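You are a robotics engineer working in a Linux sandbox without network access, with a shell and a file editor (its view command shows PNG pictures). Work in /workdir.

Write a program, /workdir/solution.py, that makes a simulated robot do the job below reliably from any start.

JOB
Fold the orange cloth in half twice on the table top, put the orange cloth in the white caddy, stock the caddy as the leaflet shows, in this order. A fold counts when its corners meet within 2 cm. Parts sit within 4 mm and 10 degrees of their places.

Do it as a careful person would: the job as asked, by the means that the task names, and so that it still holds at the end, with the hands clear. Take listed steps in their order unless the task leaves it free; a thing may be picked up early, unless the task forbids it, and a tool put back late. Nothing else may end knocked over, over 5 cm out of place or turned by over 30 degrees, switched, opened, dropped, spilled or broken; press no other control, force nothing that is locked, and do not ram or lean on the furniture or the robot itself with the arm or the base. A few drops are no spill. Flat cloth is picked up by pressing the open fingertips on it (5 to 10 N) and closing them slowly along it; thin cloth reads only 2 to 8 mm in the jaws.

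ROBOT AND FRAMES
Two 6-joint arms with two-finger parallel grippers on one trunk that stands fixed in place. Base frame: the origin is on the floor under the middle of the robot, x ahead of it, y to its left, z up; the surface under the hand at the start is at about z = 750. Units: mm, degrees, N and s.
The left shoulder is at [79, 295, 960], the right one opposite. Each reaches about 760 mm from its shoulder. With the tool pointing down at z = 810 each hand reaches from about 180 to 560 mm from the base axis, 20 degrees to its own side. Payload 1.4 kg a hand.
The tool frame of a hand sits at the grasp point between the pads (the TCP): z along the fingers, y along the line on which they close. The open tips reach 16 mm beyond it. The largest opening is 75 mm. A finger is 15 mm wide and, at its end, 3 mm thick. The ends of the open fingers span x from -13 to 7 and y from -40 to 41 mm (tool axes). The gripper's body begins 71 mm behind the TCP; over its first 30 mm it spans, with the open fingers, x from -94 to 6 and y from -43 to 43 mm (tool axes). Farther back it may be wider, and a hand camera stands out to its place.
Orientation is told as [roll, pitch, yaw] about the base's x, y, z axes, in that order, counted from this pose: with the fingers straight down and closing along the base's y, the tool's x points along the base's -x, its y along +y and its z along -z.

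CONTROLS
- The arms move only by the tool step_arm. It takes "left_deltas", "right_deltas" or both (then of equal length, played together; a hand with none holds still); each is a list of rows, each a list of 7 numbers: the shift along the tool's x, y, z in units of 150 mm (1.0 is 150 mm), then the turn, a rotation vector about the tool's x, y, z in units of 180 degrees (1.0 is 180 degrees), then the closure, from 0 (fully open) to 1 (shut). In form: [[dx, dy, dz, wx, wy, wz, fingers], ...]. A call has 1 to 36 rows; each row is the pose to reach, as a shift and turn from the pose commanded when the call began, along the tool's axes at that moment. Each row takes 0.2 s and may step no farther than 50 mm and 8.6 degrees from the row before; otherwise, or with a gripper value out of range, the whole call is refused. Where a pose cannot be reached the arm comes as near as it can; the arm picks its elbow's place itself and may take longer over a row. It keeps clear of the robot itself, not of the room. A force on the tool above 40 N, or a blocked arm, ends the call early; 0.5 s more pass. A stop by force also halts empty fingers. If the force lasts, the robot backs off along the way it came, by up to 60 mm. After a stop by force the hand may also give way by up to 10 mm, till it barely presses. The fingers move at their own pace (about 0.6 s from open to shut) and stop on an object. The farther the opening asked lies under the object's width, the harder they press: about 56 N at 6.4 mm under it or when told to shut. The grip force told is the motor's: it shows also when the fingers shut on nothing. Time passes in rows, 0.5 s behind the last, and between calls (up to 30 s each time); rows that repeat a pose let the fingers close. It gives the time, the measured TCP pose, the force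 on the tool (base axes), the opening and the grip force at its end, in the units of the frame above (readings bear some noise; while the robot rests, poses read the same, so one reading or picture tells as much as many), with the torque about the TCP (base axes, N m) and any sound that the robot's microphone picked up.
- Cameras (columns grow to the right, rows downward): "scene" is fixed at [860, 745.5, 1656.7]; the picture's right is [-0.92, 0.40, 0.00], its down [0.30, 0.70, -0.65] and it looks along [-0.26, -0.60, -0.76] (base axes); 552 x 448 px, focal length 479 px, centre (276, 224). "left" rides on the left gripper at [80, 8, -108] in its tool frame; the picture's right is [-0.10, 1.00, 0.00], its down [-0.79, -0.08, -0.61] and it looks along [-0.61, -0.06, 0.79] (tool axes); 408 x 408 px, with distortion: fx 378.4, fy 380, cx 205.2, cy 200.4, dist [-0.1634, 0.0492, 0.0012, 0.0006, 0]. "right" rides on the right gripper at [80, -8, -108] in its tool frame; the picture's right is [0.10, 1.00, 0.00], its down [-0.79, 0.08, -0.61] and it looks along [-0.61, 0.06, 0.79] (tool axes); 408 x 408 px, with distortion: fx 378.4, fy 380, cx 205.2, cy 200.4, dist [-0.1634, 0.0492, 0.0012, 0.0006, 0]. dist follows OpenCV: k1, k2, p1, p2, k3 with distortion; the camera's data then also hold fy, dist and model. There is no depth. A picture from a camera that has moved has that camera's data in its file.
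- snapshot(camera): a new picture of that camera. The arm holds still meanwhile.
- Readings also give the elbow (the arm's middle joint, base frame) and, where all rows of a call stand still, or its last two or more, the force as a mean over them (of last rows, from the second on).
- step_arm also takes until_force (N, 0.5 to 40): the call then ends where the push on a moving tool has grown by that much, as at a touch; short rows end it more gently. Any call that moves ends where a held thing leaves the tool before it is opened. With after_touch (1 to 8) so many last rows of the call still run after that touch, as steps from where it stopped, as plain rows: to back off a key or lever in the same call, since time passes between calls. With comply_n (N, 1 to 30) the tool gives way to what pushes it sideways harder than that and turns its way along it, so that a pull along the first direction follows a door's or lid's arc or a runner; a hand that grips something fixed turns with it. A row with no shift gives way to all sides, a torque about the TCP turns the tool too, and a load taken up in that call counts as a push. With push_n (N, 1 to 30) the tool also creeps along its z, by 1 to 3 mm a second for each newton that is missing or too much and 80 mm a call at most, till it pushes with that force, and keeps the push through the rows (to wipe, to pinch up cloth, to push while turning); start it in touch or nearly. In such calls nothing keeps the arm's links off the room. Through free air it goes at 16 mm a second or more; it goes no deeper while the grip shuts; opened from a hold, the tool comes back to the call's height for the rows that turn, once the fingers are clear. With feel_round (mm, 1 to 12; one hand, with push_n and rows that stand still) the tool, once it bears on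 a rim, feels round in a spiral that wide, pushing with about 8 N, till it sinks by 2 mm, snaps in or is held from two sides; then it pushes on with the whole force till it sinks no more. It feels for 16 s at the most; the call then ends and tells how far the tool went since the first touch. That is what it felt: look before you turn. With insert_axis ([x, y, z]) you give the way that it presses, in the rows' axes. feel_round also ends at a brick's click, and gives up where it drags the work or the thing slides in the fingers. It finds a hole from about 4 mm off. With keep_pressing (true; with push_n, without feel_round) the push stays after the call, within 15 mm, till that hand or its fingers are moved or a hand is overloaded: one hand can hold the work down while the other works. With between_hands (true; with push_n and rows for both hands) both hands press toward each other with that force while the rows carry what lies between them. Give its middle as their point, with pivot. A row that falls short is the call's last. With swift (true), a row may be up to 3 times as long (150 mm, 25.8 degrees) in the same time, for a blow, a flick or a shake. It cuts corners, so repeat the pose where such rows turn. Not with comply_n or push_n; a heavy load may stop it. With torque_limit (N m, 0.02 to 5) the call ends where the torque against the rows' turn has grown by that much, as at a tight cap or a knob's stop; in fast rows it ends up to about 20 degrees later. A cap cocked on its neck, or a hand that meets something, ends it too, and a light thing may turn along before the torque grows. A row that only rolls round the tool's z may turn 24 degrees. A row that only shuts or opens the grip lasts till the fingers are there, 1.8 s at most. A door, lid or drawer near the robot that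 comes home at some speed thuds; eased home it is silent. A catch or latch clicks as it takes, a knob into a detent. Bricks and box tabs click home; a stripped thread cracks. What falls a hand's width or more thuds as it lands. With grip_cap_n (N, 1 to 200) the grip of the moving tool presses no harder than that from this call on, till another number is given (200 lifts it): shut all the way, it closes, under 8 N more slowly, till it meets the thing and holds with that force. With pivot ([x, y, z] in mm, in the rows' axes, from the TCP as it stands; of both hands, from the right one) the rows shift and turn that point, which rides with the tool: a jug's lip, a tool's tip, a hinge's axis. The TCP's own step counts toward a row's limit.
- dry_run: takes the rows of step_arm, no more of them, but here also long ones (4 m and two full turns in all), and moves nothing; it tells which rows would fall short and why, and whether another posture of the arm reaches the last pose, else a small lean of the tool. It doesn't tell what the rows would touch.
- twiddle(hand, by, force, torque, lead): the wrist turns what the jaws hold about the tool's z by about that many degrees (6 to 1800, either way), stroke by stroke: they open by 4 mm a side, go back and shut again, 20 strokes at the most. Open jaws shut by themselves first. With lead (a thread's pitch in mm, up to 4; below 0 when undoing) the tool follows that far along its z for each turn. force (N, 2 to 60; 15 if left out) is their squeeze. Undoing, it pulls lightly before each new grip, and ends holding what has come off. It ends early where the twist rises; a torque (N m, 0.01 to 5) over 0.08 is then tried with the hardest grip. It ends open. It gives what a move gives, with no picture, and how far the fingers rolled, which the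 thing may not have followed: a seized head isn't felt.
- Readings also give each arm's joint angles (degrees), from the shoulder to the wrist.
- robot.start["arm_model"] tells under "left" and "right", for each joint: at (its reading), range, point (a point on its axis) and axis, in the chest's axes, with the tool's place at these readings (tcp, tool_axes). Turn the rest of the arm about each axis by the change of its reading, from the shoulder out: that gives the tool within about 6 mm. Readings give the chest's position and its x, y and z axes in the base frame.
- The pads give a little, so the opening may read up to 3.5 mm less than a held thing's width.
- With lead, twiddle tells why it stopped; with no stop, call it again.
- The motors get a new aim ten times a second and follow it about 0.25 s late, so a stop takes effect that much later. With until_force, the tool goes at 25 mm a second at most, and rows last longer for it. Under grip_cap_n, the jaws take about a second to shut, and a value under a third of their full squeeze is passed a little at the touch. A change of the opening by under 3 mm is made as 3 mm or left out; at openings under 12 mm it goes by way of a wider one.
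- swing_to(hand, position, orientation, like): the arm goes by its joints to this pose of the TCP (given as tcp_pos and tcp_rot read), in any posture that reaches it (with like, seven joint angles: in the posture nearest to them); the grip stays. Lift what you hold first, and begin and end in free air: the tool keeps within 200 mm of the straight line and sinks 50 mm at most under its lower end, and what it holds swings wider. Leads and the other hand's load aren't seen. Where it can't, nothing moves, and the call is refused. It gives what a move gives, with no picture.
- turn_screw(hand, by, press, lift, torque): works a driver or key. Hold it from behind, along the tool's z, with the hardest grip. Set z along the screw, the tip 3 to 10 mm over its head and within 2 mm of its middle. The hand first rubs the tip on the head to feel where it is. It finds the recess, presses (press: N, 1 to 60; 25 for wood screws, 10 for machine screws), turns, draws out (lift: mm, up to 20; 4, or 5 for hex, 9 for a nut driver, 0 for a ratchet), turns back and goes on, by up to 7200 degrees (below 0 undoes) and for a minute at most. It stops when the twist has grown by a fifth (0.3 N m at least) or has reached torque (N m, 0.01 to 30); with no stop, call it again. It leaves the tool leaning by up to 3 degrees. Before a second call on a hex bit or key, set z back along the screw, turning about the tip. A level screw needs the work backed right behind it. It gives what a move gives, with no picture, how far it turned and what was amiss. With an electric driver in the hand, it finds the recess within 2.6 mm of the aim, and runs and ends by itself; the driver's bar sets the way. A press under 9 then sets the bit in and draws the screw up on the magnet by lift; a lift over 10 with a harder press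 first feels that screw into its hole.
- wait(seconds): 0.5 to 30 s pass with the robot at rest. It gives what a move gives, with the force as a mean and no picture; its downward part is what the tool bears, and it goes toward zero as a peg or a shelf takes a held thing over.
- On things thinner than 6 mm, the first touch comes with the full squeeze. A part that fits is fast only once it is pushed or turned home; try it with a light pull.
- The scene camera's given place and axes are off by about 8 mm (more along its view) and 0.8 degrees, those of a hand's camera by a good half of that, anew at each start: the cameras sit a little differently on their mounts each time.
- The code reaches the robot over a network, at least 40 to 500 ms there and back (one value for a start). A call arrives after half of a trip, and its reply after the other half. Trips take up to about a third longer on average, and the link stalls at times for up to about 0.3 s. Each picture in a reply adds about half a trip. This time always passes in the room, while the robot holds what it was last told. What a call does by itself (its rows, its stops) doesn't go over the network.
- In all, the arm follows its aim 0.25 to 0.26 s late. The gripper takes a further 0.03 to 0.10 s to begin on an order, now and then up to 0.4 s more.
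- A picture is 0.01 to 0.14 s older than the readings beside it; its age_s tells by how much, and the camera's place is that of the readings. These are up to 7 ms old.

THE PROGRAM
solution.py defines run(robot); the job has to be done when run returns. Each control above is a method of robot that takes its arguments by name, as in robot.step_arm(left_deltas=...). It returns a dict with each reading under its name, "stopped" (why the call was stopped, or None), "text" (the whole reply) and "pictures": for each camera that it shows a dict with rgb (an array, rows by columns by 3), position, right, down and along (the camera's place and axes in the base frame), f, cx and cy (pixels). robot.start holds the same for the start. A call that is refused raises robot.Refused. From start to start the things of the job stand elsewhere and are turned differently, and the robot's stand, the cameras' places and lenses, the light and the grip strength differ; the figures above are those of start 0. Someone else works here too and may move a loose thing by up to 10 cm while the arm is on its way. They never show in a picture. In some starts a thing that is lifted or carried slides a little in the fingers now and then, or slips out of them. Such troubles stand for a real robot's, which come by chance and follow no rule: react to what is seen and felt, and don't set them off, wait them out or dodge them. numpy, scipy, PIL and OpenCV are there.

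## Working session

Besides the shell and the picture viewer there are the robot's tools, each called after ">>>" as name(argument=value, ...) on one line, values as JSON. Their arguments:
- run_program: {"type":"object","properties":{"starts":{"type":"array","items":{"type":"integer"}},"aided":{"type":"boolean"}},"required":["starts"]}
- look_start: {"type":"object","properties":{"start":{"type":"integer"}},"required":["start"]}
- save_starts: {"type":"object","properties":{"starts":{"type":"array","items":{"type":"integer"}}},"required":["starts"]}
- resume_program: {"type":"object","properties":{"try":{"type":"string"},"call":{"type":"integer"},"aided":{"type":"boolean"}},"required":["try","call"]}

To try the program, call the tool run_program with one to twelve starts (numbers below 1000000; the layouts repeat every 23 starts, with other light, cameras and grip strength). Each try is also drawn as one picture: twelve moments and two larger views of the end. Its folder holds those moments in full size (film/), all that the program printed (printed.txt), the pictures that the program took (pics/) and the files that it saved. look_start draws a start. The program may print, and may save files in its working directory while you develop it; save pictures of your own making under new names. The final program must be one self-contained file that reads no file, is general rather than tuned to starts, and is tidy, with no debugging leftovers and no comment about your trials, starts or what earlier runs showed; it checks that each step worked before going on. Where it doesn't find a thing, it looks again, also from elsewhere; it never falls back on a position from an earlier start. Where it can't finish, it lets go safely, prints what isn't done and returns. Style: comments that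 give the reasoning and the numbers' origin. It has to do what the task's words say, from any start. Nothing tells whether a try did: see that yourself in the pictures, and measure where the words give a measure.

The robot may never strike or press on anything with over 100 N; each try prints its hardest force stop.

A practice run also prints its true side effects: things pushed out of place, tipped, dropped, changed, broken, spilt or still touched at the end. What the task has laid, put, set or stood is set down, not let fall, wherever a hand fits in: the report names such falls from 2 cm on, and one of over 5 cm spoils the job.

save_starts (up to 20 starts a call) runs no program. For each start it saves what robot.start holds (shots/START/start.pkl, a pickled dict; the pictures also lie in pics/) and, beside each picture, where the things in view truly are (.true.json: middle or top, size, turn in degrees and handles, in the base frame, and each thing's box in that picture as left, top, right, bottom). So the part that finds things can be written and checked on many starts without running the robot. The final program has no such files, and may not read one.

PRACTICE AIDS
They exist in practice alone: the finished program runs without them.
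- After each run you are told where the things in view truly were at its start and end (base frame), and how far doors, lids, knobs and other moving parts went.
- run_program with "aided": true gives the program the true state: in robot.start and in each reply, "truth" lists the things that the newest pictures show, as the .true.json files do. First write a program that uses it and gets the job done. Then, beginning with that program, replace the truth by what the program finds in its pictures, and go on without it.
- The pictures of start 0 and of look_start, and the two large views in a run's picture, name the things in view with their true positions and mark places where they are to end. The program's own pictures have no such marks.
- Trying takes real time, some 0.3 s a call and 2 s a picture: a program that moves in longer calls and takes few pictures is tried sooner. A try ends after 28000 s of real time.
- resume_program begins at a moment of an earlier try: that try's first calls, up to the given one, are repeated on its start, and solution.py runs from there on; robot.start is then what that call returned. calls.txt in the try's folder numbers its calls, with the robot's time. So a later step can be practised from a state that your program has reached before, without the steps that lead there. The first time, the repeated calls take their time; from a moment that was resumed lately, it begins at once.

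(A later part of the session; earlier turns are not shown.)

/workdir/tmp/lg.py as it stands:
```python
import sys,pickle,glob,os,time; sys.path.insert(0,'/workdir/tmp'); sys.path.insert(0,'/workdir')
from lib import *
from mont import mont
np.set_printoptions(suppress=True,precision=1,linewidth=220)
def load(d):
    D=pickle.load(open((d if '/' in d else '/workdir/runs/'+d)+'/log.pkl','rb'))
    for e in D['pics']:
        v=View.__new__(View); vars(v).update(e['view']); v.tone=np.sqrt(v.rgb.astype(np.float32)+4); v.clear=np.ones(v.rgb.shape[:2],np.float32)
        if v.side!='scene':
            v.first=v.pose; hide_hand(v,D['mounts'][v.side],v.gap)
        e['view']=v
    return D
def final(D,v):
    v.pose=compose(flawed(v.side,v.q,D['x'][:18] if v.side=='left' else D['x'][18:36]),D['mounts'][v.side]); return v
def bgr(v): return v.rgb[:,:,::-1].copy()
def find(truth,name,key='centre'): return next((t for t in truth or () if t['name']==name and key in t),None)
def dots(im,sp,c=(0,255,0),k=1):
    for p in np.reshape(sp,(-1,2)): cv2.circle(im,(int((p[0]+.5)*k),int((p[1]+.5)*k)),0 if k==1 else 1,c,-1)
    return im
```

```bash
cd /workdir; grep -E "STATE|## scoop|## measure|## lay|## drag|## rolling|has_moved" runs/029_start2392/log.txt | cut -c1-220
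```

```text
  51.6 c25 ## measure [180.9  23.3 425.8  17.2] T 179,25,4 427,19,3 418,264,3 203,267,3 0.1s
  58.5 c28 ## has_moved False 0.0s
  58.5 c29 ## has_moved False 0.0s
  66.7 c33 ## drag [223.3  54.2 385.   50.2] [183.7  16.  345.4  16. ] 0.2s
  73.6 c36 ## measure [148.4 -12.  394.3 -14.8] T 146,-12,1 394,-15,1 395,227,3 165,230,3 0.1s
  80.3 c39 ## has_moved False 0.0s
  80.3 c40 ## has_moved False 0.0s
  88.6 c45 ## drag [190.6  19.5 352.9  17.7] [183.8  16.  346.1  16. ] 0.2s
  95.2 c48 ## measure [145.9 -15.2 390.5 -17.3] T 143,-14,-1 392,-17,-1 392,226,3 161,228,3 0.1s
 111.3 c56 ## scoop True [('l', -1, array([40., 10.,  1.]), 2.3, array([164.2,  -2.7,   4.9]), array([-23. , -13.8])), ('r', 1, array([ 35., -30.,   1.]), 2.5, array([371.1,  -4.8,   8.2]), array([ 23.7, -13.7]))]
 111.3 c57 STATE scooped 18 T 144,-10,14 391,-9,19 392,226,3 161,228,3
 128.1 c65 STATE laid [(([175.2,  -2.5,   9.9]), ([-23. , -13.8]), ([27., 10.,  1.])), (([379.3,   7.8,  11.1]), ([ 23.7, -13.7]), ([ 27., -30.,   1.]))] 21 T 156,-7,21 400,4,24 396,-27,-6 157,-28,-19
 131.6 c67 STATE free 22 T 156,-17,7 400,-7,10 393,-29,-21 157,-27,-20
 131.6 c67 ## lay {-1: array([151. , -14.1]), 1: array([401. ,  -6.4])} 0.2s
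 139.7 c70 ## measure [159.4 -31.5 386.3 -32. ] T 156,-17,7 400,-7,10 393,-29,-21 157,-27,-20 0.1s
 139.7 c70 ## rolling 6.7 -1 left [45.  0.  1.] [30.   0.2 -1. ] 0.2s
 139.7 c70 ## rolling 0.4 1 left [40.  0. -1.] [70.   0.2  1. ] 0.2s
 144.1 c74 ## measure [169.8 -38.6 392.4 -38.5] T 156,-17,7 400,-7,10 393,-29,-21 157,-27,-20 0.2s
 155.5 c77 ## has_moved False 0.0s
 155.5 c78 ## has_moved True 0.0s
 155.5 c78 ## drag [207.6  16.  354.5  16. ] [179.8  38.6 326.7  38.5] 0.2s
 169.0 c83 ## measure [164.6 -38.2 392.1 -37.8] T 156,-17,7 400,-7,10 393,-29,-21 157,-27,-20 0.3s
 179.8 c86 ## has_moved False 0.0s
 179.8 c87 ## has_moved True 0.0s
 179.8 c87 ## drag [203.2  16.  353.4  16. ] [180.7  38.1 330.9  37.9] 0.2s
 194.5 c93 ## measure [171.5 -38.7 392.7 -38.8] T 156,-17,7 400,-7,10 393,-29,-21 157,-27,-20 0.3s
 205.3 c96 ## has_moved False 0.0s
 205.3 c97 ## has_moved True 0.0s
 205.3 c97 ## drag [209.2  16.  355.1  16. ] [179.6  38.7 325.6  38.7] 0.2s
 220.3 c103 ## measure [164.7 -38.6 392.4 -39. ] T 156,-17,7 400,-7,10 393,-29,-21 157,-27,-20 0.3s
 231.3 c106 ## has_moved False 0.0s
 231.3 c107 ## has_moved True 0.0s
 231.3 c107 ## drag [203.5  16.  353.8  16. ] [180.7  38.6 331.   38.9] 0.2s
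 245.9 c113 ## measure [164.8 -34.5 392.4 -37.8] T 156,-17,7 400,-7,10 393,-29,-21 157,-27,-20 0.3s
 257.0 c116 ## has_moved False 0.0s
 257.0 c117 ## has_moved True 0.0s
 257.0 c117 ## drag [204.2  16.  354.5  16. ] [180.7  35.  330.9  37.3] 0.2s
 270.4 c122 ## measure [165.2 -38.9 393.5 -39.2] T 156,-17,7 400,-7,10 393,-29,-21 157,-27,-20 0.3s
 281.6 c125 ## has_moved False 0.0s
 281.6 c126 ## has_moved True 0.0s
 281.6 c126 ## drag [204.1  16.  354.8  16. ] [180.8  39.  331.5  39.2] 0.2s
 293.0 c129 ## measure [162.  -33.8 383.9 -32.9] T 156,-17,7 400,-7,10 393,-29,-21 157,-27,-20 0.2s
 304.2 c132 ## has_moved False 0.0s
 304.2 c133 ## has_moved False 0.0s
 312.4 c138 ## drag [199.5  16.  346.   16. ] [179.7  33.7 326.2  33.1] 0.3s
```

```bash
cd /workdir; tail -32 runs/029_start2393/log.txt | cut -c1-330; cat show.py
```

```text
  86.5 c37 Traceback (most recent call last):
  File "solution.py", line 2576, in run
    try: _run(Spy(robot))
         ~~~~^^^^^^^^^^^^
  File "solution.py", line 2569, in run
    C=Cloth(K); S.room.berth=8; C.first_fold(); C.measure(140); print('F1',gaps(2),round(NOW['t']),end=' ')
                                ~~~~~~~~~~~~^^
  File "solution.py", line 2131, in first_fold
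    self.bring((LEFT, RIGHT))
    ~~~~~~~~~~^^^^^^^^^^^^^^^
  File "solution.py", line 1960, in bring
    self.measure()
    ~~~~~~~~~~~~^^
  File "solution.py", line 2500, in g
    t=time.process_time(); r=f(s,*a,**k); log('##',name,*show(s,r,*a),f'{time.process_time()-t:.1f}s'); return r
                             ~^^^^^^^^^^
  File "solution.py", line 1877, in measure
    self.room.park(arms[1])
    ~~~~~~~~~~~~~~^^^^^^^^^
  File "solution.py", line 570, in park
    self.travel(arm, PARKED[arm.side], ask=ask)
    ~~~~~~~~~~~^^^^^^^^^^^^^^^^^^^^^^^^^^^^^^^^
  File "solution.py", line 552, in travel
    self.park(other, ask=False)
    ~~~~~~~~~^^^^^^^^^^^^^^^^^^
  File "solution.py", line 570, in park
    self.travel(arm, PARKED[arm.side], ask=ask)
    ~~~~~~~~~~~^^^^^^^^^^^^^^^^^^^^^^^^^^^^^^^^
  File "solution.py", line 561, in travel
    raise Trouble(f"the {arm.side} hand was stopped on its way: {stopped}")
<run_path>.Trouble: the left hand was stopped on its way: out of reach

import sys; sys.path.insert(0,'/workdir/tmp')
from lg import *
# show.py cols scale run i,j,k [run i,j,k ...]
cols,scale=int(sys.argv[1]),float(sys.argv[2]); ims=[];lb=[]
for run,idx in zip(sys.argv[3::2],sys.argv[4::2]):
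    L=pickle.load(open(f'runs/{run}/log.pkl','rb'))['pics']
    for i in map(int,idx.split(',')):
        im=L[i]['view']['rgb'][:,:,::-1]; s=L[i]['view']['side']
        ims.append(im[:340] if s!='scene' else im[60:400,100:508]); lb.append(f'{run[9:]}:{i}{s[0]}')
mont(ims,'tmp/a.png',cols,scale,lb)
```

```bash
cd /workdir; for s in 2392 2395 2399 2409 2410 2413 2404; do echo == $s; awk '/## scoop True/{f=1} f&&/rim_below|STATE|## lay|contrive|corner \(/{print} /## lay/{if(f)exit}' runs/029_start$s/log.txt | cut -c1-200 | sed 's/array//g' | head -20; done
```

```text
== 2392
 111.3 c57 STATE scooped 18 T 144,-10,14 391,-9,19 392,226,3 161,228,3
 113.4 c58   contrive {'r': (([370., -45., 235.]), ([-5.,  7., -2.]), 0.0)}
 124.7 c62 ## rim_below 249 T 144,54,84 394,53,84 396,-25,-9 157,-25,-22 0.0s
 124.7 c63 ## rim_below 258 T 144,54,84 393,53,84 396,-25,-9 157,-25,-22 0.0s
 124.7 c63 corner (-1,) [151.  -14.1]
 124.7 c63 corner (1,) [401.   -6.4]
 128.1 c65 STATE laid [(([175.2,  -2.5,   9.9]), ([-23. , -13.8]), ([27., 10.,  1.])), (([379.3,   7.8,  11.1]), ([ 23.7, -13.7]), ([ 27., -30.,   1.]))] 21 T 156,-7,21 400,4,24 396,-27,-6 157,-28,-19
 131.6 c67 STATE free 22 T 156,-17,7 400,-7,10 393,-29,-21 157,-27,-20
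 131.6 c67 ## lay {-1: ([151. , -14.1]), 1: ([401. ,  -6.4])} 0.2s
== 2395
  94.5 c48 STATE scooped 16 T 144,-9,12 391,-13,17 393,224,3 158,226,3
 101.0 c50   contrive {'r': (([368., 139.,  89.]), ([20.,  2., -7.]), 0.6)}
 101.0 c50   contrive {'l': (([168., 178.,  85.]), ([ 2., -7., -1.]), 0.0), 'r': (([368., 178.,  85.]), ([ 22.,   1., -20.]), 31.1)}
 101.0 c50   contrive {'l': (([168., 149.,  90.]), ([ 1., -8., -1.]), 0.0), 'r': (([368., 149.,  90.]), ([ 20.,  -0., -11.]), 1.6)}
 106.8 c51   contrive {'l': (([167.,  55.,  68.]), ([ 6., -3., -1.]), 0.0), 'r': (([369.,  55.,  68.]), ([ 8., -0., -2.]), 0.0)}
 109.2 c53 ## rim_below 239 T 142,55,76 391,49,81 373,-27,2 134,0,3 0.0s
 109.2 c54 ## rim_below 567 T 142,55,76 391,49,81 373,-27,2 134,0,3 0.0s
 109.2 c54 corner (-1,) [133.5   0.1]
 109.2 c54 corner (1,) [376.8 -22.8]
 112.9 c56 STATE laid [(([157.2,  12.5,  11.8]), ([-23.2, -12.6]), ([ 27., -10.,   1.])), (([350.9, -10.7,  13. ]), ([ 24., -13.]), ([ 27., -40.,   1.]))] 19 T 133,10,22 373,-17,24 373,-27,6 134,1,3
 116.3 c58 STATE free 20 T 132,2,9 374,-26,7 373,-27,1 134,1,3
 116.3 c58 ## lay {-1: ([133.5,   0.1]), 1: ([376.8, -22.8])} 0.5s
== 2399
 107.2 c50 STATE scooped 17 T 145,-10,17 387,-10,21 390,226,3 153,228,3
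 118.8 c53   contrive {'r': (([374.,  91.,  81.]), ([-6., -4.,  2.]), 0.0)}
 118.8 c53   contrive {'l': (([161.,  54.,  68.]), ([ 0., -5., -0.]), 0.0), 'r': (([374.,  60.,  68.]), ([ 6., -7., -4.]), 0.0)}
 121.3 c55 ## rim_below 206 T 139,54,79 385,53,87 394,-6,9 154,-11,2 0.0s
 121.3 c56 ## rim_below 258 T 139,54,79 385,53,88 394,-6,9 154,-11,2 0.0s
 121.3 c56 corner (-1,) [155.5 -11. ]
 121.3 c56 corner (1,) [398.1  -6. ]
 125.1 c58 STATE laid [(([175.3,  -3.3,  10.6]), ([-18.4, -11.6]), ([ 27., -10.,   1.])), (([374.4,  15.7,  15.4]), ([ 23.1, -17.8]), ([ 27., -40.,   1.]))] 20 T 158,-7,19 390,9,30 393,-7,6 154,-12,2
 128.6 c60 STATE free 21 T 158,-19,8 395,-5,12 395,-9,7 153,-12,2
 128.6 c60 ## lay {-1: ([155.5, -11. ]), 1: ([398.1,  -6. ])} 0.4s
== 2409
  85.6 c46 STATE scooped 16 T 143,-8,14 387,-13,11 392,225,3 155,229,3
  98.3 c51 ## rim_below 278 T 139,59,79 387,51,77 380,-24,4 140,-17,0 0.0s
  98.3 c52 ## rim_below 110 T 139,58,79 386,51,77 380,-24,4 140,-17,0 0.0s
  98.3 c52 corner (-1,) [137.9 -15.4]
  98.3 c52 corner (1,) None
 101.9 c54 STATE laid [(([153.2,  -6.4,   8.1]), ([-17.7, -12.9]), ([27., 30., -1.])), (([362.4, -10.6,   9.3]), ([ 19. , -10.9]), ([ 27., -10.,   1.]))] 19 T 131,-12,18 373,-16,17 379,-21,-6 140,-15,
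 105.3 c56 STATE free 20 T 130,-19,13 374,-28,8 381,-23,0 139,-19,-1
 105.3 c56 ## lay {-1: ([137.9, -15.4]), 1: ([378.9, -18.9])} 0.2s
== 2410
 104.6 c49 STATE scooped 16 T 153,-10,25 396,-10,25 393,225,3 154,222,3
 106.6 c50   contrive {'r': (([369., -39., 197.]), ([-6.,  3.,  1.]), 0.0)}
 106.6 c50   contrive {'r': (([369., -45., 235.]), ([-13.,   6.,   3.]), 0.0)}
 106.6 c50   contrive {'r': (([369., -45., 193.]), ([-10.,   1.,   1.]), 0.0)}
 117.5 c54 ## rim_below 265 T 152,60,89 397,57,84 381,-17,8 142,5,3 0.0s
 117.5 c55 ## rim_below 281 T 153,60,89 397,56,84 381,-17,8 142,5,3 0.0s
 117.5 c55 corner (-1,) [136.2   4.1]
 117.5 c55 corner (1,) [372.3 -17.4]
 120.9 c57 STATE laid [(([158.2,  24.7,  15.5]), ([-21.3, -19.8]), ([27., 20.,  1.])), (([352.9,   1.4,  12.1]), ([ 22.7, -16.6]), ([ 27., -10.,   1.]))] 19 T 148,17,32 379,-4,28 382,-17,8 143,6,3
 124.3 c59 STATE free 20 T 146,0,9 383,-15,10 383,-17,4 143,0,3
 124.3 c59 ## lay {-1: ([136.2,   4.1]), 1: ([372.3, -17.4])} 0.3s
== 2413
 119.8 c53 STATE scooped 16 T 141,-12,23 377,-11,30 382,219,3 142,223,3
 131.1 c56   contrive {'l': (([162.,  58.,  68.]), ([ 8., -3., -1.]), 0.0), 'r': (([361.,  57.,  68.]), ([  1., -11.,   4.]), 0.0)}
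 133.5 c58 ## rim_below 158 T 140,57,85 375,58,103 408,15,9 170,-19,0 0.0s
 133.5 c59 ## rim_below 260 T 140,57,85 375,58,102 408,15,9 170,-19,0 0.0s
 133.5 c59 corner (-1,) None
 133.5 c59 corner (1,) [404.7  10.3]
 133.5 c59   contrive {'l': (([177.,  26.,  48.]), ([11., -5., -4.]), 0.0), 'r': (([372.,  44.,  50.]), ([  8., -10.,  -8.]), 0.0)}
 133.5 c59   contrive {'r': (([381.,  29.,  28.]), ([13.,  0., -6.]), 0.0)}
 133.5 c59   contrive {'r': (([381.,  27.,  12.]), ([12., -0., -6.]), 0.0)}
 138.5 c61 STATE laid [(([194.5, -11.7,  10.8]), ([-25.4, -15.7]), ([27.,  0.,  1.])), (([381.5,  26.1,  10. ]), ([ 23.4, -15. ]), ([ 27., -40.,   1.]))] 19 T 171,-18,27 396,12,31 409,13,7 171,-18,0
 142.3 c63 STATE free 20 T 172,-27,3 409,7,13 411,16,6 171,-18,-1
 142.3 c63 ## lay {-1: ([166.6, -27. ]), 1: ([404.7,  10.3])} 0.5s
== 2404
 119.4 c60 STATE scooped 19 T 148,-10,20 392,-10,15 387,229,3 151,226,3
 121.3 c61   contrive {'r': (([363., -38., 198.]), ([-5.,  1.,  1.]), 0.0)}
 121.3 c61   contrive {'r': (([363., -45., 235.]), ([-9.,  5.,  3.]), 0.0)}
 121.3 c61   contrive {'r': (([363., -45., 193.]), ([-5.,  2.,  1.]), 0.0)}
 133.0 c65 ## rim_below 252 T 150,55,80 392,53,77 385,-25,-16 146,-20,-5 0.0s
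 133.0 c66 ## rim_below 244 T 149,55,80 392,53,77 385,-25,-16 146,-20,-5 0.0s
 133.0 c66 corner (-1,) [143.2 -17.7]
 133.0 c66 corner (1,) None
 136.5 c68 STATE laid [(([162.3,   0.2,  11. ]), ([-19.5, -16.7]), ([27.,  0.,  1.])), (([354.3,  10.5,  13.9]), ([ 26. , -11.3]), ([ 27., -30.,   1.]))] 22 T 148,-3,23 384,9,18 385,-24,-17 146,-23,-6
 139.9 c70 STATE free 23 T 148,-11,11 389,-1,11 384,-27,-20 146,-22,-8
 139.9 c70 ## lay {-1: ([143.2, -17.7]), 1: ([383.4,   1.6])} 0.5s
```

```bash
cd /workdir; for s in 2395 2399 2409 2410 2413 2404; do echo == $s; awk '/## lay/{n++} n>=1&&/rim_below|STATE|## lay|contrive|## scoop|## rolling|## measure/{print} n>=1&&/corner \(/&&p{print} {p=/rim_below/} /## lay/{if(n==2)exit}' runs/029_start$s/log.txt | cut -c1-230 | sed 's/array//g' | tail -n +5| tail -16; done
```

```text
== 2395
 129.4 c64 ## measure [132.5   5.9 371.9 -22.9] T 132,2,9 374,-26,7 373,-27,1 134,1,3 0.1s
 163.2 c79 ## measure [138.8 -17.8 379.7 -20.7] T 138,-17,8 380,-24,7 380,-24,1 139,-19,-1 0.2s
 184.5 c92 ## measure [140.5 -16.8 383.3 -14.8] T 141,-17,8 383,-21,8 383,-21,2 142,-19,-1 0.1s
 184.5 c92 ## rolling 0.0 1 left [45.  0. -1.] [70. -1.  1.] 0.2s
 195.8 c98 ## scoop True [('l', 1, ([45.,  0., -1.]), 4.4, ([362.4,  -1.3,   9. ]), ([ 25., -16.]))]
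 195.8 c99 STATE scooped 30 T 141,-18,8 378,-19,31 378,-13,23 143,-20,-1
 208.4 c103 ## rim_below 414 T 132,-15,8 161,0,87 150,7,77 134,-16,0 0.0s
 208.4 c103 corner (-1,) [132.9 -16.7]
 212.9 c105 STATE laid [(([154.6,   3.4,  19.7]), ([ 25., -16.]), ([70., -1.,  1.]))] 32 T 133,-14,11 141,-17,32 130,-5,29 134,-16,0
 216.4 c107 STATE free 33 T 132,-15,6 142,-34,4 144,-24,15 134,-16,-1
 216.4 c107 ## lay {-1: ([132.9, -16.7])} 0.2s
== 2399
 142.1 c66 ## measure [159.6 -15.1 400.9  -5.9] T 158,-19,8 395,-5,12 395,-9,7 153,-12,2 0.1s
 167.3 c78 ## measure [146.9 -17.9 383.  -16.5] T 144,-21,8 379,-14,10 379,-18,4 140,-12,2 0.1s
 167.3 c78 ## rolling 0.4 1 left [ 40. -10.  -1.] [70.   9.3  1. ] 0.2s
 178.6 c84 ## scoop True [('l', 1, ([ 40., -10.,  -1.]), 4.8, ([362.1,  -2.3,   5.8]), ([ 22.9, -13.9]))]
 178.6 c85 STATE scooped 28 T 143,-20,8 380,-12,21 378,-12,18 138,-12,2
 191.2 c89 ## rim_below 402 T 138,-17,9 157,-3,77 150,2,72 134,-10,2 0.0s
 191.2 c89 corner (-1,) None
 193.1 c91 ## rim_below 421 T 138,-17,10 158,22,83 151,25,76 134,-10,2 0.0s
 193.1 c91 corner (-1,) [142.  -18.1]
 198.4 c93 STATE laid [(([165.2,  -2.1,  16.9]), ([ 22.9, -13.9]), ([70. ,  9.3,  1. ]))] 31 T 136,-16,9 144,-17,23 136,-12,23 133,-8,2
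 201.9 c95 STATE free 32 T 139,-28,1 143,-35,3 148,-32,12 134,-20,-3
 201.9 c95 ## lay {-1: ([142. , -18.1])} 0.2s
== 2409
 134.2 c72 ## measure [139.3 -12.6 392.6 -15.5] T 136,-17,10 382,-22,12 388,-18,3 145,-16,0 0.1s
 134.2 c72 ## rolling 3.8 1 right [ 35. -10.  -1.] [40.  11.3  1. ] 0.2s
 150.9 c78 ## scoop True [('r', 1, ([ 35., -10.,  -1.]), 5.9, ([368.8,  -1.9,   8.5]), ([ 22.2, -13.4]))]
 150.9 c79 STATE scooped 27 T 137,-16,11 380,-16,32 388,-11,21 146,-16,0
 150.9 c79   contrive {'r': (([339.,  -1.,  67.]), ([-12.,   0.,  -2.]), 0.0)}
 150.9 c79   contrive {'r': (([306.,  -1.,  88.]), ([-26.,   1.,  -1.]), 0.0)}
 150.9 c79   contrive {'r': (([266.,  -0., 100.]), ([-28.,   0.,   0.]), 0.0)}
 150.9 c79   contrive {'r': (([226.,  -0., 100.]), ([-22.,  -0.,   0.]), 0.0)}
 150.9 c79   contrive {'r': (([192.,   0.,  89.]), ([-8., -0.,  1.]), 0.0)}
 163.2 c83 ## rim_below 468 T 121,-7,8 162,-8,83 143,0,71 130,-10,2 0.0s
 163.2 c83 corner (-1,) None
 165.1 c85 ## rim_below 85 T 121,-7,9 161,19,88 142,24,74 130,-10,2 0.0s
 165.1 c85 corner (-1,) None
 168.3 c87 STATE laid [(([162.4,   3.6,  19.9]), ([ 22.2, -13.4]), ([40. , 11.3,  1. ]))] 30 T 120,-7,8 153,-17,39 134,-8,29 129,-10,1
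 171.7 c89 STATE free 31 T 120,-10,6 152,-43,-23 146,-37,0 130,-12,-2
 171.7 c89 ## lay {-1: ([139.3, -12.6])} 0.2s
== 2410
 182.7 c90 ## measure [141.  -13.3 382.7 -18.4] T 151,-17,7 390,-17,9 389,-21,3 147,-14,0 0.1s
 182.7 c90 ## rolling 0.7 1 left [35.  0. -1.] [70.   2.4  1. ] 0.2s
 192.2 c94 ## scoop False [('l', 1, ([35.,  0., -1.]), 75.0, ([363. ,  -0.8,  39.4]), None)]
 192.2 c95 STATE scooped 30 T 149,-15,7 389,-31,24 387,-28,-17 145,-13,1
 195.8 c97 ## measure [139.7 -12.7 376.3 -33.3] T 149,-15,7 390,-30,-11 387,-28,-18 144,-12,1 0.1s
 219.6 c109 ## measure [139.5 -12.7 384.8 -22.4] T 149,-15,7 392,-24,4 390,-23,-1 145,-13,1 0.1s
 240.5 c122 ## measure [140.5 -16.3 385.8 -20. ] T 150,-15,7 395,-20,7 393,-20,1 146,-14,0 0.1s
 265.5 c139 ## measure [140.6  -9.7 390.  -12. ] T 152,-13,8 395,-15,8 393,-15,2 147,-11,1 0.1s
 265.5 c139 ## rolling 1.7 1 left [30. 10. -1.] [65.  -8.9  1. ] 0.2s
 276.4 c145 ## scoop True [('l', 1, ([30., 10., -1.]), 4.5, ([368.9,   2.2,   9.7]), ([ 21.3, -15.2]))]
 276.4 c146 STATE scooped 42 T 152,-13,7 391,-10,37 390,-7,27 148,-12,1
 288.3 c150 ## rim_below 401 T 147,-11,8 173,0,88 164,7,77 143,-10,2 0.0s
 288.3 c150 corner (-1,) [137.6 -11.2]
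 292.3 c152 STATE laid [(([158.3,   7.6,  19.6]), ([ 21.3, -15.2]), ([65. , -8.9,  1. ]))] 44 T 144,-8,12 158,-17,32 149,-7,29 140,-7,3
 295.7 c154 STATE free 45 T 143,-8,8 159,-36,-19 165,-38,-2 139,-6,2
 295.7 c154 ## lay {-1: ([137.6, -11.2])} 0.2s
== 2413
 182.7 c81 ## rolling 19.4 1 left [ 35. -10.  -1.] [40.   9.2  1. ] 0.2s
 200.0 c87 ## scoop True [('l', 1, ([ 35., -10.,  -1.]), 5.4, ([363.1,  -6.6,   5.3]), ([23.1, -9.3]))]
 200.0 c88 STATE scooped 27 T 138,-16,8 372,-23,28 377,-15,15 138,-7,3
 200.0 c88   contrive {'l': (([355.,  -7.,  35.]), ([-18.,   1.,  -0.]), 0.0)}
 200.0 c88   contrive {'l': (([334.,  -7.,  63.]), ([-33.,   0.,  -4.]), 0.0)}
 200.0 c88   contrive {'l': (([302.,  -8.,  85.]), ([-43.,   0.,  -7.]), 0.0)}
 200.0 c88   contrive {'l': (([264.,  -8.,  98.]), ([-42.,  -0.,  -9.]), 0.0)}
 200.0 c88   contrive {'l': (([227.,  -9.,  99.]), ([-27.,  -1., -10.]), 0.0)}
 200.0 c88   contrive {'l': (([195.,  -9.,  88.]), ([-17.,  -0.,  -3.]), 0.0)}
 212.1 c92 ## rim_below 425 T 113,-3,9 167,-13,80 150,-4,65 116,6,3 0.0s
 212.1 c92 corner (-1,) None
 214.2 c94 ## rim_below 340 T 113,-3,9 167,13,88 151,19,70 116,6,3 0.0s
 214.2 c94 corner (-1,) None
 217.7 c96 STATE laid [(([169.2, -18.1,  12.3]), ([23.1, -9.3]), ([40. ,  9.2,  1. ]))] 30 T 113,-9,6 159,-32,35 142,-21,21 116,1,4
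 221.4 c98 STATE free 31 T 112,-12,7 150,-38,-41 155,-46,-19 115,-2,3
 221.4 c98 ## lay {-1: ([144.3, -19.1])} 0.2s
== 2404
 255.4 c123 ## scoop False [('l', 1, ([40.,  0., -1.]), 68.2, ([353.4,  -2.5,  39.5]), None)]
 255.4 c124 STATE scooped 42 T 143,-3,9 385,12,9 382,-22,7 141,-16,0
 259.6 c126 ## measure [140.9 -17.5 375.7 -21.5] T 143,-3,9 385,12,9 382,-22,7 141,-16,0 0.1s
 283.8 c138 ## measure [140.4 -17.6 377.9 -19. ] T 144,-3,9 387,14,9 384,-20,8 141,-17,0 0.1s
 283.8 c138 ## rolling 0.7 1 left [40.  0. -1.] [70.   0.7  1. ] 0.2s
 299.0 c145 ## scoop False [('l', 1, ([40.,  0., -1.]), 68.6, ([353.9,  -3.5,  39.5]), None)]
 299.0 c146 STATE scooped 48 T 144,-3,9 387,12,10 383,-25,4 141,-17,0
 303.2 c148 ## measure [141.3 -18.3 376.3 -24.7] T 144,-3,9 387,12,10 383,-25,3 141,-17,0 0.1s
 324.6 c160 ## measure [141.4 -15.7 379.9 -13.6] T 144,-1,9 389,22,9 385,-16,8 142,-15,0 0.2s
 324.6 c160 ## rolling 0.6 1 left [40.  0. -1.] [70. -1.  1.] 0.2s
 339.5 c167 ## scoop False [('l', 1, ([40.,  0., -1.]), 69.0, ([356.7,  -3.3,  41.5]), None)]
 339.5 c168 STATE scooped 54 T 145,-2,9 389,20,9 385,-17,9 142,-16,0
 343.7 c170 ## measure [142.2 -17.  380.8 -16. ] T 145,-2,9 389,20,9 385,-17,9 142,-16,0 0.1s
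 343.7 c170 ## rolling 0.6 1 left [40.  0. -1.] [70.  -0.5  1. ] 0.2s
 358.5 c177 ## scoop False [('l', 1, ([40.,  0., -1.]), 69.0, ([358.1,  -3. ,  39.1]), None)]
 358.5 c178 STATE scooped 57 T 145,-2,9 388,18,9 385,-20,8 142,-16,0
```

```bash
cd /workdir; cat src/50_survey.py; sed -n 100,108p runs/029_start2395/calls.txt | cut -c1-200
```

```text
# ------------------------------------------------------------------ knowing where the hands are

TABLE_END = 715.0    # mm from the caddy's middle to the table's right end


def warmth(view):
    """High on wood and on the cloth, about zero on the floor and on all that is grey."""
    return view.tone[..., 0] - view.tone[..., 2]


def redness(view):
    return cv2.GaussianBlur(view.tone[..., 0] - view.tone[..., 1], (0, 0), 0.8)


def orange(view):
    """1 where the picture has the cloth's colour. Its redness is 2.7 to 4.3, the wood's less than half of that."""
    red = redness(view)
    sure = red[(red > 2.4) & (red < 4.8) & (view.tone[..., 0] > 10.5)]
    level = np.median(sure) if len(sure) > 300 else 3.5
    return ((red > 0.68 * level) & (red < 1.5 * level)).astype(np.float32)


def sight_edge(view, frame, search, slant):
    """Two spots in the picture on the table's near edge, which may lie `search` mm and `slant` degrees
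    off the x axis of `frame`; or None. Beyond the edge nothing is as brown as the wood."""
    view = copy.copy(view)
    view.clear = view.clear * (1 - cv2.dilate(orange(view), np.ones((9, 9))))
    along = np.arange(-400, 900, 5.0)
    along = along[view.shows(view.project(carried(frame, np.outer(along, X)))) | (search > 30)]
    if len(along) < 8:
        return None
    middle = (view.on_level(view.centre, TABLE_Z)[0] - frame[0]) @ frame[1][:, 0]
    lines = grid(np.arange(-search, search + 1, 1.5), np.arange(-slant, slant + 0.1, 1.0))
    inward = lines[:, :1] + np.tan(np.radians(lines[:, 1:])) * (along - middle)
    points = carried(frame, along[:, None] * X + inward[..., None] * Y)
    brown = cv2.GaussianBlur(np.clip(warmth(view), 0.3, 1.8), (0, 0), 1.0)
    inside, outside = [view.project(points + side * 2.5 * frame[1][:, 1]) for side in (1, -1)]
    contrast = (pick(brown, inside) - pick(brown, outside)) * view.shows(inside) * view.shows(outside)
    points = points[contrast.sum(1).argmax()]
    spots, steps = view.across(points, np.broadcast_to(frame[1][:, 0], points.shape))
    found, weight = view.edges(brown, spots, steps, 4, lambda d: d / 0.25)
    good = weight > 0.5
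    if good.sum() < 8:
        return None
    flat = view.on_level(found[good], TABLE_Z)[:, :2]
    line = cv2.fitLine(flat.astype(np.float32), cv2.DIST_HUBER, 0.5, 0.01, 0.001)[:, 0]
    off, on = (flat - line[2:]) @ vec(-line[1], line[0]), (flat - line[2:]) @ line[:2]
    on = on[abs(off) < 1.2]
    if len(on) < max(8, 0.5 * view.shows(spots).sum()):
        return None
    return view.project(np.array([at_height(line[2:] + s * line[:2], TABLE_Z) for s in np.percentile(on, (15, 85))]))


class Survey:
    """A Kalman filter over the flaws of both arms, the table's near edge and the caddy, each of the two
    as (x, y, yaw). The caddy stands level and its shape is known, so a picture of it tells where that
    camera truly is; a picture of the edge tells it across the edge."""

    EDGE, CADDY = slice(-6, -3), slice(-3, None)

    def __init__(self, robot):
        self.robot = robot
        self.arms = {side: Arm(robot, side) for side in TURRET}
        self.room = Room(self.arms)
        self.stated = {side: stated_mount(robot, side) for side in TURRET}
        self.mounts = dict(self.stated)
        n = len(FLAW_SIZES)
        self.slices = {"left": slice(0, n), "right": slice(n, 2 * n)}
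        self.x = np.zeros(2 * n + 6)
        self.cov = np.diag(np.r_[FLAW_SIZES, FLAW_SIZES, np.ones(6)] ** 2)

    @property
    def caddy(self):
        return flat_pose(self.x[self.CADDY])

    def guess(self, which, spot, cov):
        """Forgets where the caddy or the edge was."""
        self.x[which] = spot
        self.cov[which], self.cov[:, which] = 0, 0
        self.cov[which, which] = cov
        self.publish()

    def publish(self):
        for side, arm in self.arms.items():
            arm.flaws = self.x[self.slices[side]].copy()
        if self.room.frame is not None:
            self.room.frame = flat_pose(self.x[self.EDGE])
            self.room.boxes["table"] = [box(self.room.frame, (-600, TABLE_END), (0, 900), (-100, 0))]
            self.room.boxes["caddy"] = caddy_boxes(self.caddy)

    def camera(self, view, x):
        return compose(flawed(view.side, view.q, x[self.slices[view.side]]), self.mounts[view.side])

    def update(self, view):
        """Brings a view's pose up to what is now known."""
        view.pose = self.camera(view, self.x)
        hide_hand(view, self.mounts[view.side], view.gap)
        return view

    def picture(self, arm):
        view = View(self.robot.snapshot(camera=arm.side)["pictures"][arm.side])
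        # The wrist creeps on after a move. The picture's stated pose tells where it is now.
        place, axes = compose(view.pose, inverted(self.stated[arm.side]))
        arm.reading = place, Rotation.from_matrix(axes).as_matrix()
        view.side, view.q, view.gap = arm.side, arm.q - BACKLASH * arm.lead, arm.gap
        return self.update(view)

    def fuse(self, view, misses, noise, limit):
        """Kalman step, unless the surprise (chi squared) is over `limit`. Returns whether it was made."""
        x = self.x
        for _ in range(2):
            miss, slope = jacobian(misses, x)
            surprise = miss + slope @ (self.x - x)
            spread = np.linalg.inv(slope @ self.cov @ slope.T + noise)
            gain = self.cov @ slope.T @ spread
            x = self.x - gain @ surprise
        if surprise @ spread @ surprise > limit:
            return False
        self.x, self.cov = x, self.cov - gain @ slope @ self.cov
        self.publish()
        self.update(view)
        return True

    def see_caddy(self, view, search):
        def expected(x):
            return relative(flat_pose(x[self.CADDY]), self.camera(view, x))

        def misses(x):
            place, axes = expected(x)
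            return np.r_[place - eye[0], turn_of(axes @ eye[1].T)]

        sighting = sight_caddy(self.update(view), expected(self.x), search)
        if sighting is None:
            return False
        eye, information = sighting
        # What the model of the flaws leaves unexplained: about 0.7 mm and 0.1 degrees.
        return self.fuse(view, misses, np.linalg.inv(information) + np.diag(np.repeat([0.7, 0.1], 3) ** 2), 80)

    def see_edge(self, view, search=15, slant=3):
        def misses(x):
            """How far the two spots' rays meet the table off the edge."""
            place, axes = relative(flat_pose(x[self.EDGE]), self.camera(view, x))
            turned = rays @ axes.T
            return place[1] - place[2] * turned[:, 1] / turned[:, 2]

        spots = sight_edge(self.update(view), self.room.frame, search, slant)
        if spots is None:
            return False
        rays = view.rays(spots) @ view.pose[1]
        return self.fuse(view, misses, np.eye(2) * 0.5 ** 2 + 0.8 ** 2, 40)

    def vantage(self, arm, points, distance, earlier=(), but=(), slope=-Z):
        """A pose from which the camera has the points in sight from about that far and along `slope`, and
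        from another side than in the `earlier` views. None if there is none."""
        target, mount = points.mean(0), self.mounts[arm.side]
        turns = grid(range(-45, 46, 15), range(-35, 66, 10), range(-100, 101, 20), (1, 1.2, 1.5, 1.9, 2.4))
        axes = tool(arm.bearing(target) + turns[:, 0], turns[:, 1], turns[:, 2])
        poses = placed(target, axes, mount[0] + SIGHT * distance * turns[:, 3:])
        q, sight = arm.joints(poses), axes @ SIGHT
        lens = View(self.robot.start["pictures"][arm.side])
        hide_hand(lens, mount, FULL_GAP)
        lens.clear = cv2.erode(lens.clear, np.ones((25, 25)), borderValue=0)
        hidden = ~lens.shows(lens.project((points - poses[0][:, None]) @ axes, mount))
        cost = 6 * hidden.mean(1) + 2 * np.log(turns[:, 3]) + 3 * (1 - sight @ slope) + abs(q - arm.q).max(1) / 120
        cost += 1000 * (joint_room(q).min(1) < 6) + 30 * np.maximum(sight[:, 2] + 0.7, 0)
        for view in earlier:
            cost += 2 * np.exp(-(norm(sight - unit(target - view.pose[0])) / 0.35) ** 2)
            cost += np.exp(-((q[:, 5] - view.q[5]) / 40) ** 2) * (view.side == arm.side)
        for name, balls in self.room.things.items():
            if name not in but:    # things that stand in the line of sight
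                offsets = balls[:, :3] - target
                before = -sight @ offsets.T
                cost += 2 * ((before > 0) & (norm(offsets) ** 2 - before ** 2 < (balls[:, 3] + 15) ** 2)).any(1)
        best = np.argsort(cost)[:400]
        strain = self.room.strain(arm, chosen(poses, best), FULL_GAP, (self.room.other(arm).side,), margin=25)
        index = (cost[best] + strain).argmin()
        return chosen(poses, best[index]) if strain[index] < 10 and cost[best[index]] < 1000 else None

    def look(self, arm, points, distance, **options):
        pose = self.vantage(arm, points, distance, **options)
        if pose is None:
            raise Trouble(f"the {arm.side} hand finds no place to look from")
        self.room.travel(arm, pose, opening=None if len(arm.load) else FULL_GAP)
        return self.picture(arm)

    def caddy_corners(self):
        return carried(self.caddy, grid((-110, 110), (-80, 140), [TRAY_RIM]))

    def search_views(self):
        """The scene camera's picture, in which the arms may hide much, then each hand's from high up."""
        yield View(self.robot.snapshot(camera="scene")["pictures"]["scene"])
        views = []
        for side, bearing in (*[("left", b) for b in (0, 35, 10, -35, 20, -15)], *[("right", b) for b in (10, -35, 40)]):
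            spot = at_height(TURRET[side] + 600 * toward(bearing), TABLE_Z)
            views.append(self.look(self.arms[side], spot[None], 560, earlier=views[-2:]))
            yield views[-1]

    def calibrate(self, arm, views=()):
        """Looks at the caddy from several sides. Returns whether three of the pictures agree on it."""
        views, known = list(views), (self.x.copy(), self.cov.copy())
        for count in (3, 4, 5):
            while len(views) < count:
                views.append(self.look(arm, self.caddy_corners(), 320, earlier=views))
            self.mounts[arm.side] = true_mount(views, self.stated[arm.side])
            for first in range(count):    # a poor fit in the picture taken first would bar the others
                if sum(self.see_caddy(view, 48) for view in views[first:] + views[:first]) >= 3:
                    return True
                self.x, self.cov = copy.deepcopy(known)
                self.publish()
        return False

    def find_caddy(self):
        """Follows each hint with closer looks. Returns the arm that has recognised the caddy."""
        loosely = np.diag(vec(40, 40, 10) ** 2)
        for view in self.search_views():
            (score, spot), views = spot_caddy(view), []
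            # In full view the caddy scores over 0.7. Half hidden it scores about 0.5, as other things do,
            # so a weak hint is checked from farther off.
            while len(views) < 3 and score > (0.5 if hasattr(view, "side") else 0.62):
                self.guess(self.CADDY, spot, loosely)
                arm = min(self.arms.values(), key=lambda arm: norm(TURRET[arm.side][:2] - spot[:2]))
                pose = self.vantage(arm, self.caddy_corners(), 320 if score > 0.68 else 440, views)
                if pose is None:
                    break
                self.room.travel(arm, pose)
                view = self.picture(arm)
                views.append(view)
                score, spot = spot_caddy(view)
                if score > 0.68:
                    self.guess(self.CADDY, spot, loosely)
                    if self.calibrate(arm, [view]):
                        return arm
        raise Trouble("the caddy was not found")

    def begin(self):
        """Finds the caddy and the table's edge, and with them the errors of both arms."""
        for side, arm in self.arms.items():
            arm.swing(PARKED[side])
        near = self.find_caddy()
        far = self.room.other(near)
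        # The tray faces the robot, so the edge runs before it, roughly along its front.
        axes = self.caddy[1]
        self.room.frame = self.caddy
        self.guess(self.EDGE, np.r_[carried(self.caddy, (TRAY_BACK - 70) * Y)[:2], self.x[-1]],
                   axes @ np.diag(vec(0.01, 80, 15) ** 2) @ axes.T)
        views = []
        for x in (260, 150, -150):
            views.append(self.look(near, self.room.at(vec(x - 120, x + 120, x), vec(0, 0, 170)), 380))
            if self.see_edge(views[-1], 100, 20):
                break
        else:
            raise Trouble("the table's edge was not found")
        self.room.park(near)
        if not self.calibrate(far):
            raise Trouble(f"the {far.side} camera does not recognise the caddy")
        return views
100 204.1 s step_arm
101 205.5 s step_arm
102 208.4 s step_arm
103 208.5 s snapshot
104 212.9 s step_arm
105 213.0 s snapshot
106 216.4 s step_arm
107 216.6 s snapshot
108 220.6 s step_arm
```

```bash
cd /workdir; awk '$2>="c090" || 1' runs/029_start2410/log.txt | grep -E " c9[1-4] " | cut -c1-250; grep -E " c12[0-3] " runs/029_start2404/log.txt | cut -c1-250;  grep -E " c3[4-7] " runs/029_start2393/log.txt | cut -c1-420 | head -12
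```

```text
 186.3 c91   go l 13 [360.5  -6.3  77.2] e [-3.2  3.4 -4. ] [0.8 1.2 0.2] F [ 1.  -0.3  1.3] gap 74.5  
 186.3 c92 PIC 29 left scoop
 186.3 c92 see_edge True 0.02s
 186.3 c92 corner (-1,) None
 186.3 c92 corner (1,) [382.9 -18.8]
 187.3 c93   go l 7 [361.5  -2.5  76.8] e [-1.2  0.4 77.4] [ 0.5  0.5 -0.3] F [ 1.5 -0.2  0.9] gap 74.5 out of reach left hand out of reach, approached as far as the arm can: row 1 (row 1: the arm would meet the robot's body; short by 12.0 mm and 0.0
 192.2 c94   go l 21 [363.   -0.8  39.4] e [-1.2 -1.6  2.7] [-1.  -0.6 -0. ] F [ 0.6  0.9 -2.1] gap 75.0  
 192.2 c94 ## scoop False [('l', 1, array([35.,  0., -1.]), 75.0, array([363. ,  -0.8,  39.4]), None)]
 249.7 c120   go l 10 [352.7  14.2  19. ] e [ 5.2 -3.1  5.3] [-0.6 -1.   0.1] F [-0.1  0.7 -1.1] gap 29.3  
 250.9 c121   go l 3 [355.8  -7.    1.7] e [-4.5  2.3 -5.1] [ 0.9  0.8 -0.3] F [0.7 0.  1.7] gap 13.1  
 252.1 c122   grip [('l', 0, 2.9)] {'grip_cap_n': 200} 
 255.4 c123   go l 14 [353.4  -2.5  39.5] e [ 2.7 -1.7  2.3] [-0.1 -1.  -0.2] F [-0.6 -0.8 -2.1] gap 68.2  
 255.4 c123 ## scoop False [('l', 1, array([40.,  0., -1.]), 68.2, array([353.4,  -2.5,  39.5]), None)]
  83.0 c34   go l 6 [184.7  13.6  54.7] e [-2.   1.6 -6.4] [ 0.5  0.5 -0.2] F [-0.3  0.5 -1.3] gap 0.0  
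  83.0 c34   go r 6 [356.    8.   54.3] e [-2.7 -1.2 -6.6] [-0.3  1.1  0. ] F [-1.2 -0.3 -1.5] gap 0.0  
  83.0 c34 ## drag [203.1  54.  367.6  47.9] [184.4  16.  349.1  16. ] 0.8s
  83.0 c34 route (21, np.float64(0.0)) 0.00s
  83.0 c34 route (24, np.float64(0.0)) 0.00s
  84.5 c35   go l 13 [152.1 -37.7  97.5] e [ 251.9 -218.2 -136.6] [-18.1  11.1  56.6] F [ 2.6 -0.1  0.6] gap 0.0 out of reach left hand out of reach, approached as far as the arm can: row 3 (row 3: the arm would meet the other arm; short by 34.0 mm and 5.0 degrees)
  85.5 c36   go l 5 [154.3 -42.   96.2] e [ 37.1 -39.9 -13.7] [-0.5  0.5 -0.3] F [ 3.7 -0.4 -0.8] gap 0.0 out of reach left hand out of reach, approached as far as the arm can: row 1 (row 1: the arm would meet the other arm; short by 10.0 mm and 2.0 degrees)
  85.5 c36 route (21, np.float64(0.0)) 0.01s
  86.5 c37   go l 11 [154.3 -41.5  96.2] e [ 247.8 -216.9 -137.8] [-18.3  11.6  56.2] F [ 3.1 -1.4  1.1] gap 0.0 out of reach left hand out of reach, approached as far as the arm can: row 1 (row 1: the arm would meet the other arm; short by 26.0 mm and 3.0 degrees)
  86.5 c37 Traceback (most recent call last):
```

```bash
cd /workdir; ls exp tmp/*.py runs/029_start2393; grep -l dry_run exp/* old/* 2>/dev/null; sed -n 1,172p src/10_geometry.py | grep -vE '^\s*$' | sed -n 75,140p
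```

```text
tmp/bench_hand.py
tmp/cc.py
tmp/col.py
tmp/e.py
tmp/e1.py
tmp/ed.py
tmp/edge.py
tmp/enh.py
tmp/feas.py
tmp/feas2.py
tmp/kitpics.py
tmp/lg.py
tmp/lib.py
tmp/ov.py
tmp/parts.py
tmp/ph.py
tmp/pp.py
tmp/sc.py
tmp/sc2.py
tmp/sc3.py
tmp/sol.py
tmp/stands.py
tmp/t1.py
tmp/t10.py
tmp/t11.py
tmp/t12.py
tmp/t13.py
tmp/t14.py
tmp/t15.py
tmp/t16.py
tmp/t17.py
tmp/t18.py
tmp/t19.py
tmp/t2.py
tmp/t20.py
tmp/t21.py
tmp/t22.py
tmp/t23.py
tmp/t3.py
tmp/t4.py
tmp/t5.py
tmp/t6.py
tmp/t7.py
tmp/t8.py
tmp/t9.py
tmp/zz.py

exp:
base0.py
base1.py
c2.py
cl.py
common.py
dbg.py
e1.py
e10.py
e11.py
e12.py
e13.py
e14.py
e2.py
e3.py
e4.py
e5.py
e6.py
e7.py
e8.py
e9.py
f1.py
fakes.py
hooks.py
o1.py
s1.py
tail.py
v.py

runs/029_start2393:
calls.txt
film
film.png
log.pkl
log.txt
pics
printed.txt
solution.py
exp/e1.py
exp/e13.py
TURRET = {"left": vec(60, 300, 960), "right": vec(60, -300, 960)}
SHOULDER_OUT, UPPER_ARM, FOREARM, WRIST_LINK, FOREARM_BEND = 20.0, 264.0, 252.2, 74.0, 13.76
WRIST_IN_TOOL = vec(-44, 0, -166.3)
# The elbow's lower bound keeps 10 degrees from the stretched arm, where it cannot be steered.
JOINT_LOW = vec(-140, -88, FOREARM_BEND + 10, -88, 2, -118)
JOINT_HIGH = vec(140, 118, 175, 88, 178, 118)
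def links(q):
    """Unit vectors along the upper arm, the forearm and the wrist's link."""
    pitch = np.radians(np.cumsum(q[..., 1:4], -1) - vec(0, FOREARM_BEND, 0))[..., None]
    return np.sin(pitch) * toward(q[..., 0])[..., None, :] + np.cos(pitch) * Z
def forward(side, q):
    wrist = TURRET[side] + SHOULDER_OUT * toward(q[..., 0]) + vec(UPPER_ARM, FOREARM, WRIST_LINK) @ links(q)
    axes = about(Z, q[..., 0]) @ about(Y, q[..., 1:4].sum(-1)) @ about(X, q[..., 4] - 90) @ about(Z, q[..., 5])
    return wrist - axes @ WRIST_IN_TOOL, axes
def inverse(side, pose, least_bend=-np.inf):
    """Joint angles for a pose, elbow up. Beyond reach, the elbow's angle runs on below its bound, unless
    it is to keep a least bend: then the arm points at the pose."""
    wrist = pose[0] + pose[1] @ WRIST_IN_TOOL - TURRET[side]
    azimuth = heading(wrist)
    m = about(Z, -azimuth) @ pose[1]
    pitch = np.arctan2(m[..., 0, 2], m[..., 2, 2]) % (2 * np.pi)
    out = norm(wrist[..., :2]) - SHOULDER_OUT - WRIST_LINK * np.sin(pitch)
    up = wrist[..., 2] - WRIST_LINK * np.cos(pitch)
    c = (out ** 2 + up ** 2 - UPPER_ARM ** 2 - FOREARM ** 2) / (2 * UPPER_ARM * FOREARM)
    bend = np.maximum(np.where(c < 1, np.arccos(np.clip(c, -1, 1)), 1 - c), np.radians(least_bend))
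    shoulder = np.arctan2(out, up) - np.arctan2(FOREARM * np.sin(bend), UPPER_ARM + FOREARM * np.cos(bend))
    shoulder, elbow = np.degrees(shoulder), np.degrees(bend) + FOREARM_BEND
    swing = 90 - np.degrees(np.arcsin(np.clip(m[..., 1, 2], -1, 1)))
    roll = np.degrees(np.arctan2(m[..., 1, 0], m[..., 1, 1]))
    return np.stack([azimuth, shoulder, elbow, np.degrees(pitch) - shoulder - elbow, swing, roll], -1)
def joint_room(q):
    """Degrees left to each joint's nearer limit."""
    return np.minimum(q - JOINT_LOW, JOINT_HIGH - q)
```

```bash
cd /workdir; grep -n -B3 -A12 dry_run exp/e13.py | head -70; sed -n 1,172p src/10_geometry.py | grep -E '^def |^[A-Z]' 
```

```text
3-    for k,a in A.items(): a.swing(HOME[k])
4-    def test(a,p,tag):
5-        path=a.arc(a.reading,p)[2::3]+[p]
6:        r=robot.dry_run(**{a.side+'_deltas':[a.row(x,60) for x in path]})
7-        out.append((tag,a.side,path,{k:b.reading for k,b in A.items()},r['text']))
8-    a=A['right'] if START%2 else A['left']; sg=1 if a.side=='left' else -1
9-    n=0
10-    while n<260:
11-        p=vec(rng.uniform(120,380),sg*rng.uniform(-150,500),rng.uniform(700,860)); R=tool(a.bearing(p)+rng.uniform(-70,70),rng.uniform(0,70),rng.choice([-90,0,90])+rng.uniform(-25,25))
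12-        if a.room((p,R))<3: continue
13-        b=body(a.side,(p,R),60); low=b[b[:,2]-b[:,3]<960]
14-        if (low[:,0]-low[:,3]).min()>190: continue
15-        test(a,(p,R),'body'); n+=1
16-    o=A['left'] if START%2 else A['right']
17-    for rep in range(6):
18-        while True:
TABLE_Z = 750.0
X, Y, Z = np.eye(3)
FINGERS_DOWN = np.diag([-1.0, 1.0, -1.0])    # the tool's axes at roll = pitch = yaw = 0
def vec(*values):
def norm(v):
def unit(v):
def at_height(p, z):
def heading(v):
def toward(deg):
def wrap(deg, period=360.0):
def grid(*ranges):
def turn(rotvec):
def about(axis, deg):
def turn_of(matrix):
def tool(azimuth, tilt=0.0, roll=0.0):
def from_rpy(rpy):
def to_rpy(axes):
def compose(a, b):
def relative(a, b):
def inverted(pose):
def carried(pose, points):
def shifted(pose, shift):
def nudged(pose, change):
def stacked(poses):
def chosen(poses, index):
def blend(a, b, share):
def apart(a, b):
def jacobian(function, x, step=1e-3):
TURRET = {"left": vec(60, 300, 960), "right": vec(60, -300, 960)}
SHOULDER_OUT, UPPER_ARM, FOREARM, WRIST_LINK, FOREARM_BEND = 20.0, 264.0, 252.2, 74.0, 13.76
WRIST_IN_TOOL = vec(-44, 0, -166.3)
JOINT_LOW = vec(-140, -88, FOREARM_BEND + 10, -88, 2, -118)
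JOINT_HIGH = vec(140, 118, 175, 88, 178, 118)
def links(q):
def forward(side, q):
def inverse(side, pose, least_bend=-np.inf):
def joint_room(q):
```

```bash
cd /workdir; sed -n 17,40p exp/e13.py; for d in runs/*; do if grep -q "out.append((tag" $d/solution.py 2>/dev/null; then echo $d; ls $d; fi; done
```

```text
    for rep in range(6):
        while True:
            p=vec(rng.uniform(300,500),rng.uniform(-100,100),rng.uniform(880,950)); R=tool(o.bearing(p)+rng.uniform(-60,60),rng.uniform(0,60),rng.choice([-90,0,90])+rng.uniform(-25,25))
            if o.room((p,R))>8: break
        o.swing((p,R)); n=0
        while n<45:
            q=p+vec(rng.uniform(-200,200),sg*rng.uniform(60,320),rng.uniform(-60,60)); Q=tool(a.bearing(q)+rng.uniform(-60,60),rng.uniform(0,60),rng.choice([-90,0,90])+rng.uniform(-25,25))
            if a.room((q,Q))<3: continue
            if not -10<clearance(body(a.side,(q,Q),60),body(o.side,o.reading,75)).min()<90: continue
            test(a,(q,Q),'arm'); n+=1
    pickle.dump(out,open('dry.pkl','wb')); print(out[0][4][:300],[o[4] for o in out if 'body' in o[4]][:1])
runs/019_start17
calls.txt
dry.pkl
film
film.png
log.txt
pics
printed.txt
solution.py
runs/019_start6
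calls.txt
dry.pkl
film
film.png
log.txt
pics
printed.txt
solution.py
```

```bash
cd /workdir; python - <<'E'
import pickle,collections
D=pickle.load(open('runs/019_start17/dry.pkl','rb'))+pickle.load(open('runs/019_start6/dry.pkl','rb'))
c=collections.Counter((d[0],'other arm' in d[4],"robot's body" in d[4]) for d in D); print(c)
for d in [d for d in D if 'other arm' in d[4]][:3]+[d for d in D if "robot's body" in d[4]][:3]: print(len(d[2]),d[4][:500]); print()
E
```

```text
Counter({('arm', False, False): 495, ('body', False, True): 333, ('body', False, False): 187, ('arm', True, False): 31, ('arm', False, True): 14})
6 right hand would fall short: row 5, 6 (row 5: the arm would meet the other arm; short by 23.0 mm and 2.0 degrees; no clear posture reaches the last pose from here; it does with the tool turned by [1.0, 15.0, -1.0] degrees about the base axes)

7 right hand would fall short: row 6, 7 (row 6: the arm would meet the other arm; short by 55.0 mm and 14.0 degrees; no clear posture reaches the last pose from here; it does with the tool turned by [19.0, -23.0, 0.0] degrees about the base axes)

9 right hand would fall short: row 5, 6, 7, 8, 9 (row 5: the arm would meet the other arm; short by 18.0 mm and 6.0 degrees; no clear posture reaches the last pose from here)

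7 right hand would fall short: row 6, 7 (row 6: the arm would meet the robot's body; short by 63.0 mm and 5.0 degrees; no clear posture reaches the last pose from here)

5 right hand would fall short: row 5 (row 5: the arm would meet the robot's body; short by 14.0 mm and 6.0 degrees; no clear posture reaches the last pose from here; it does with the tool turned by [-8.0, 12.0, -3.0] degrees about the base axes)

8 right hand would fall short: row 7, 8 (row 7: the arm would meet the robot's body; short by 73.0 mm and 11.0 degrees; no clear posture reaches the last pose from here)
```

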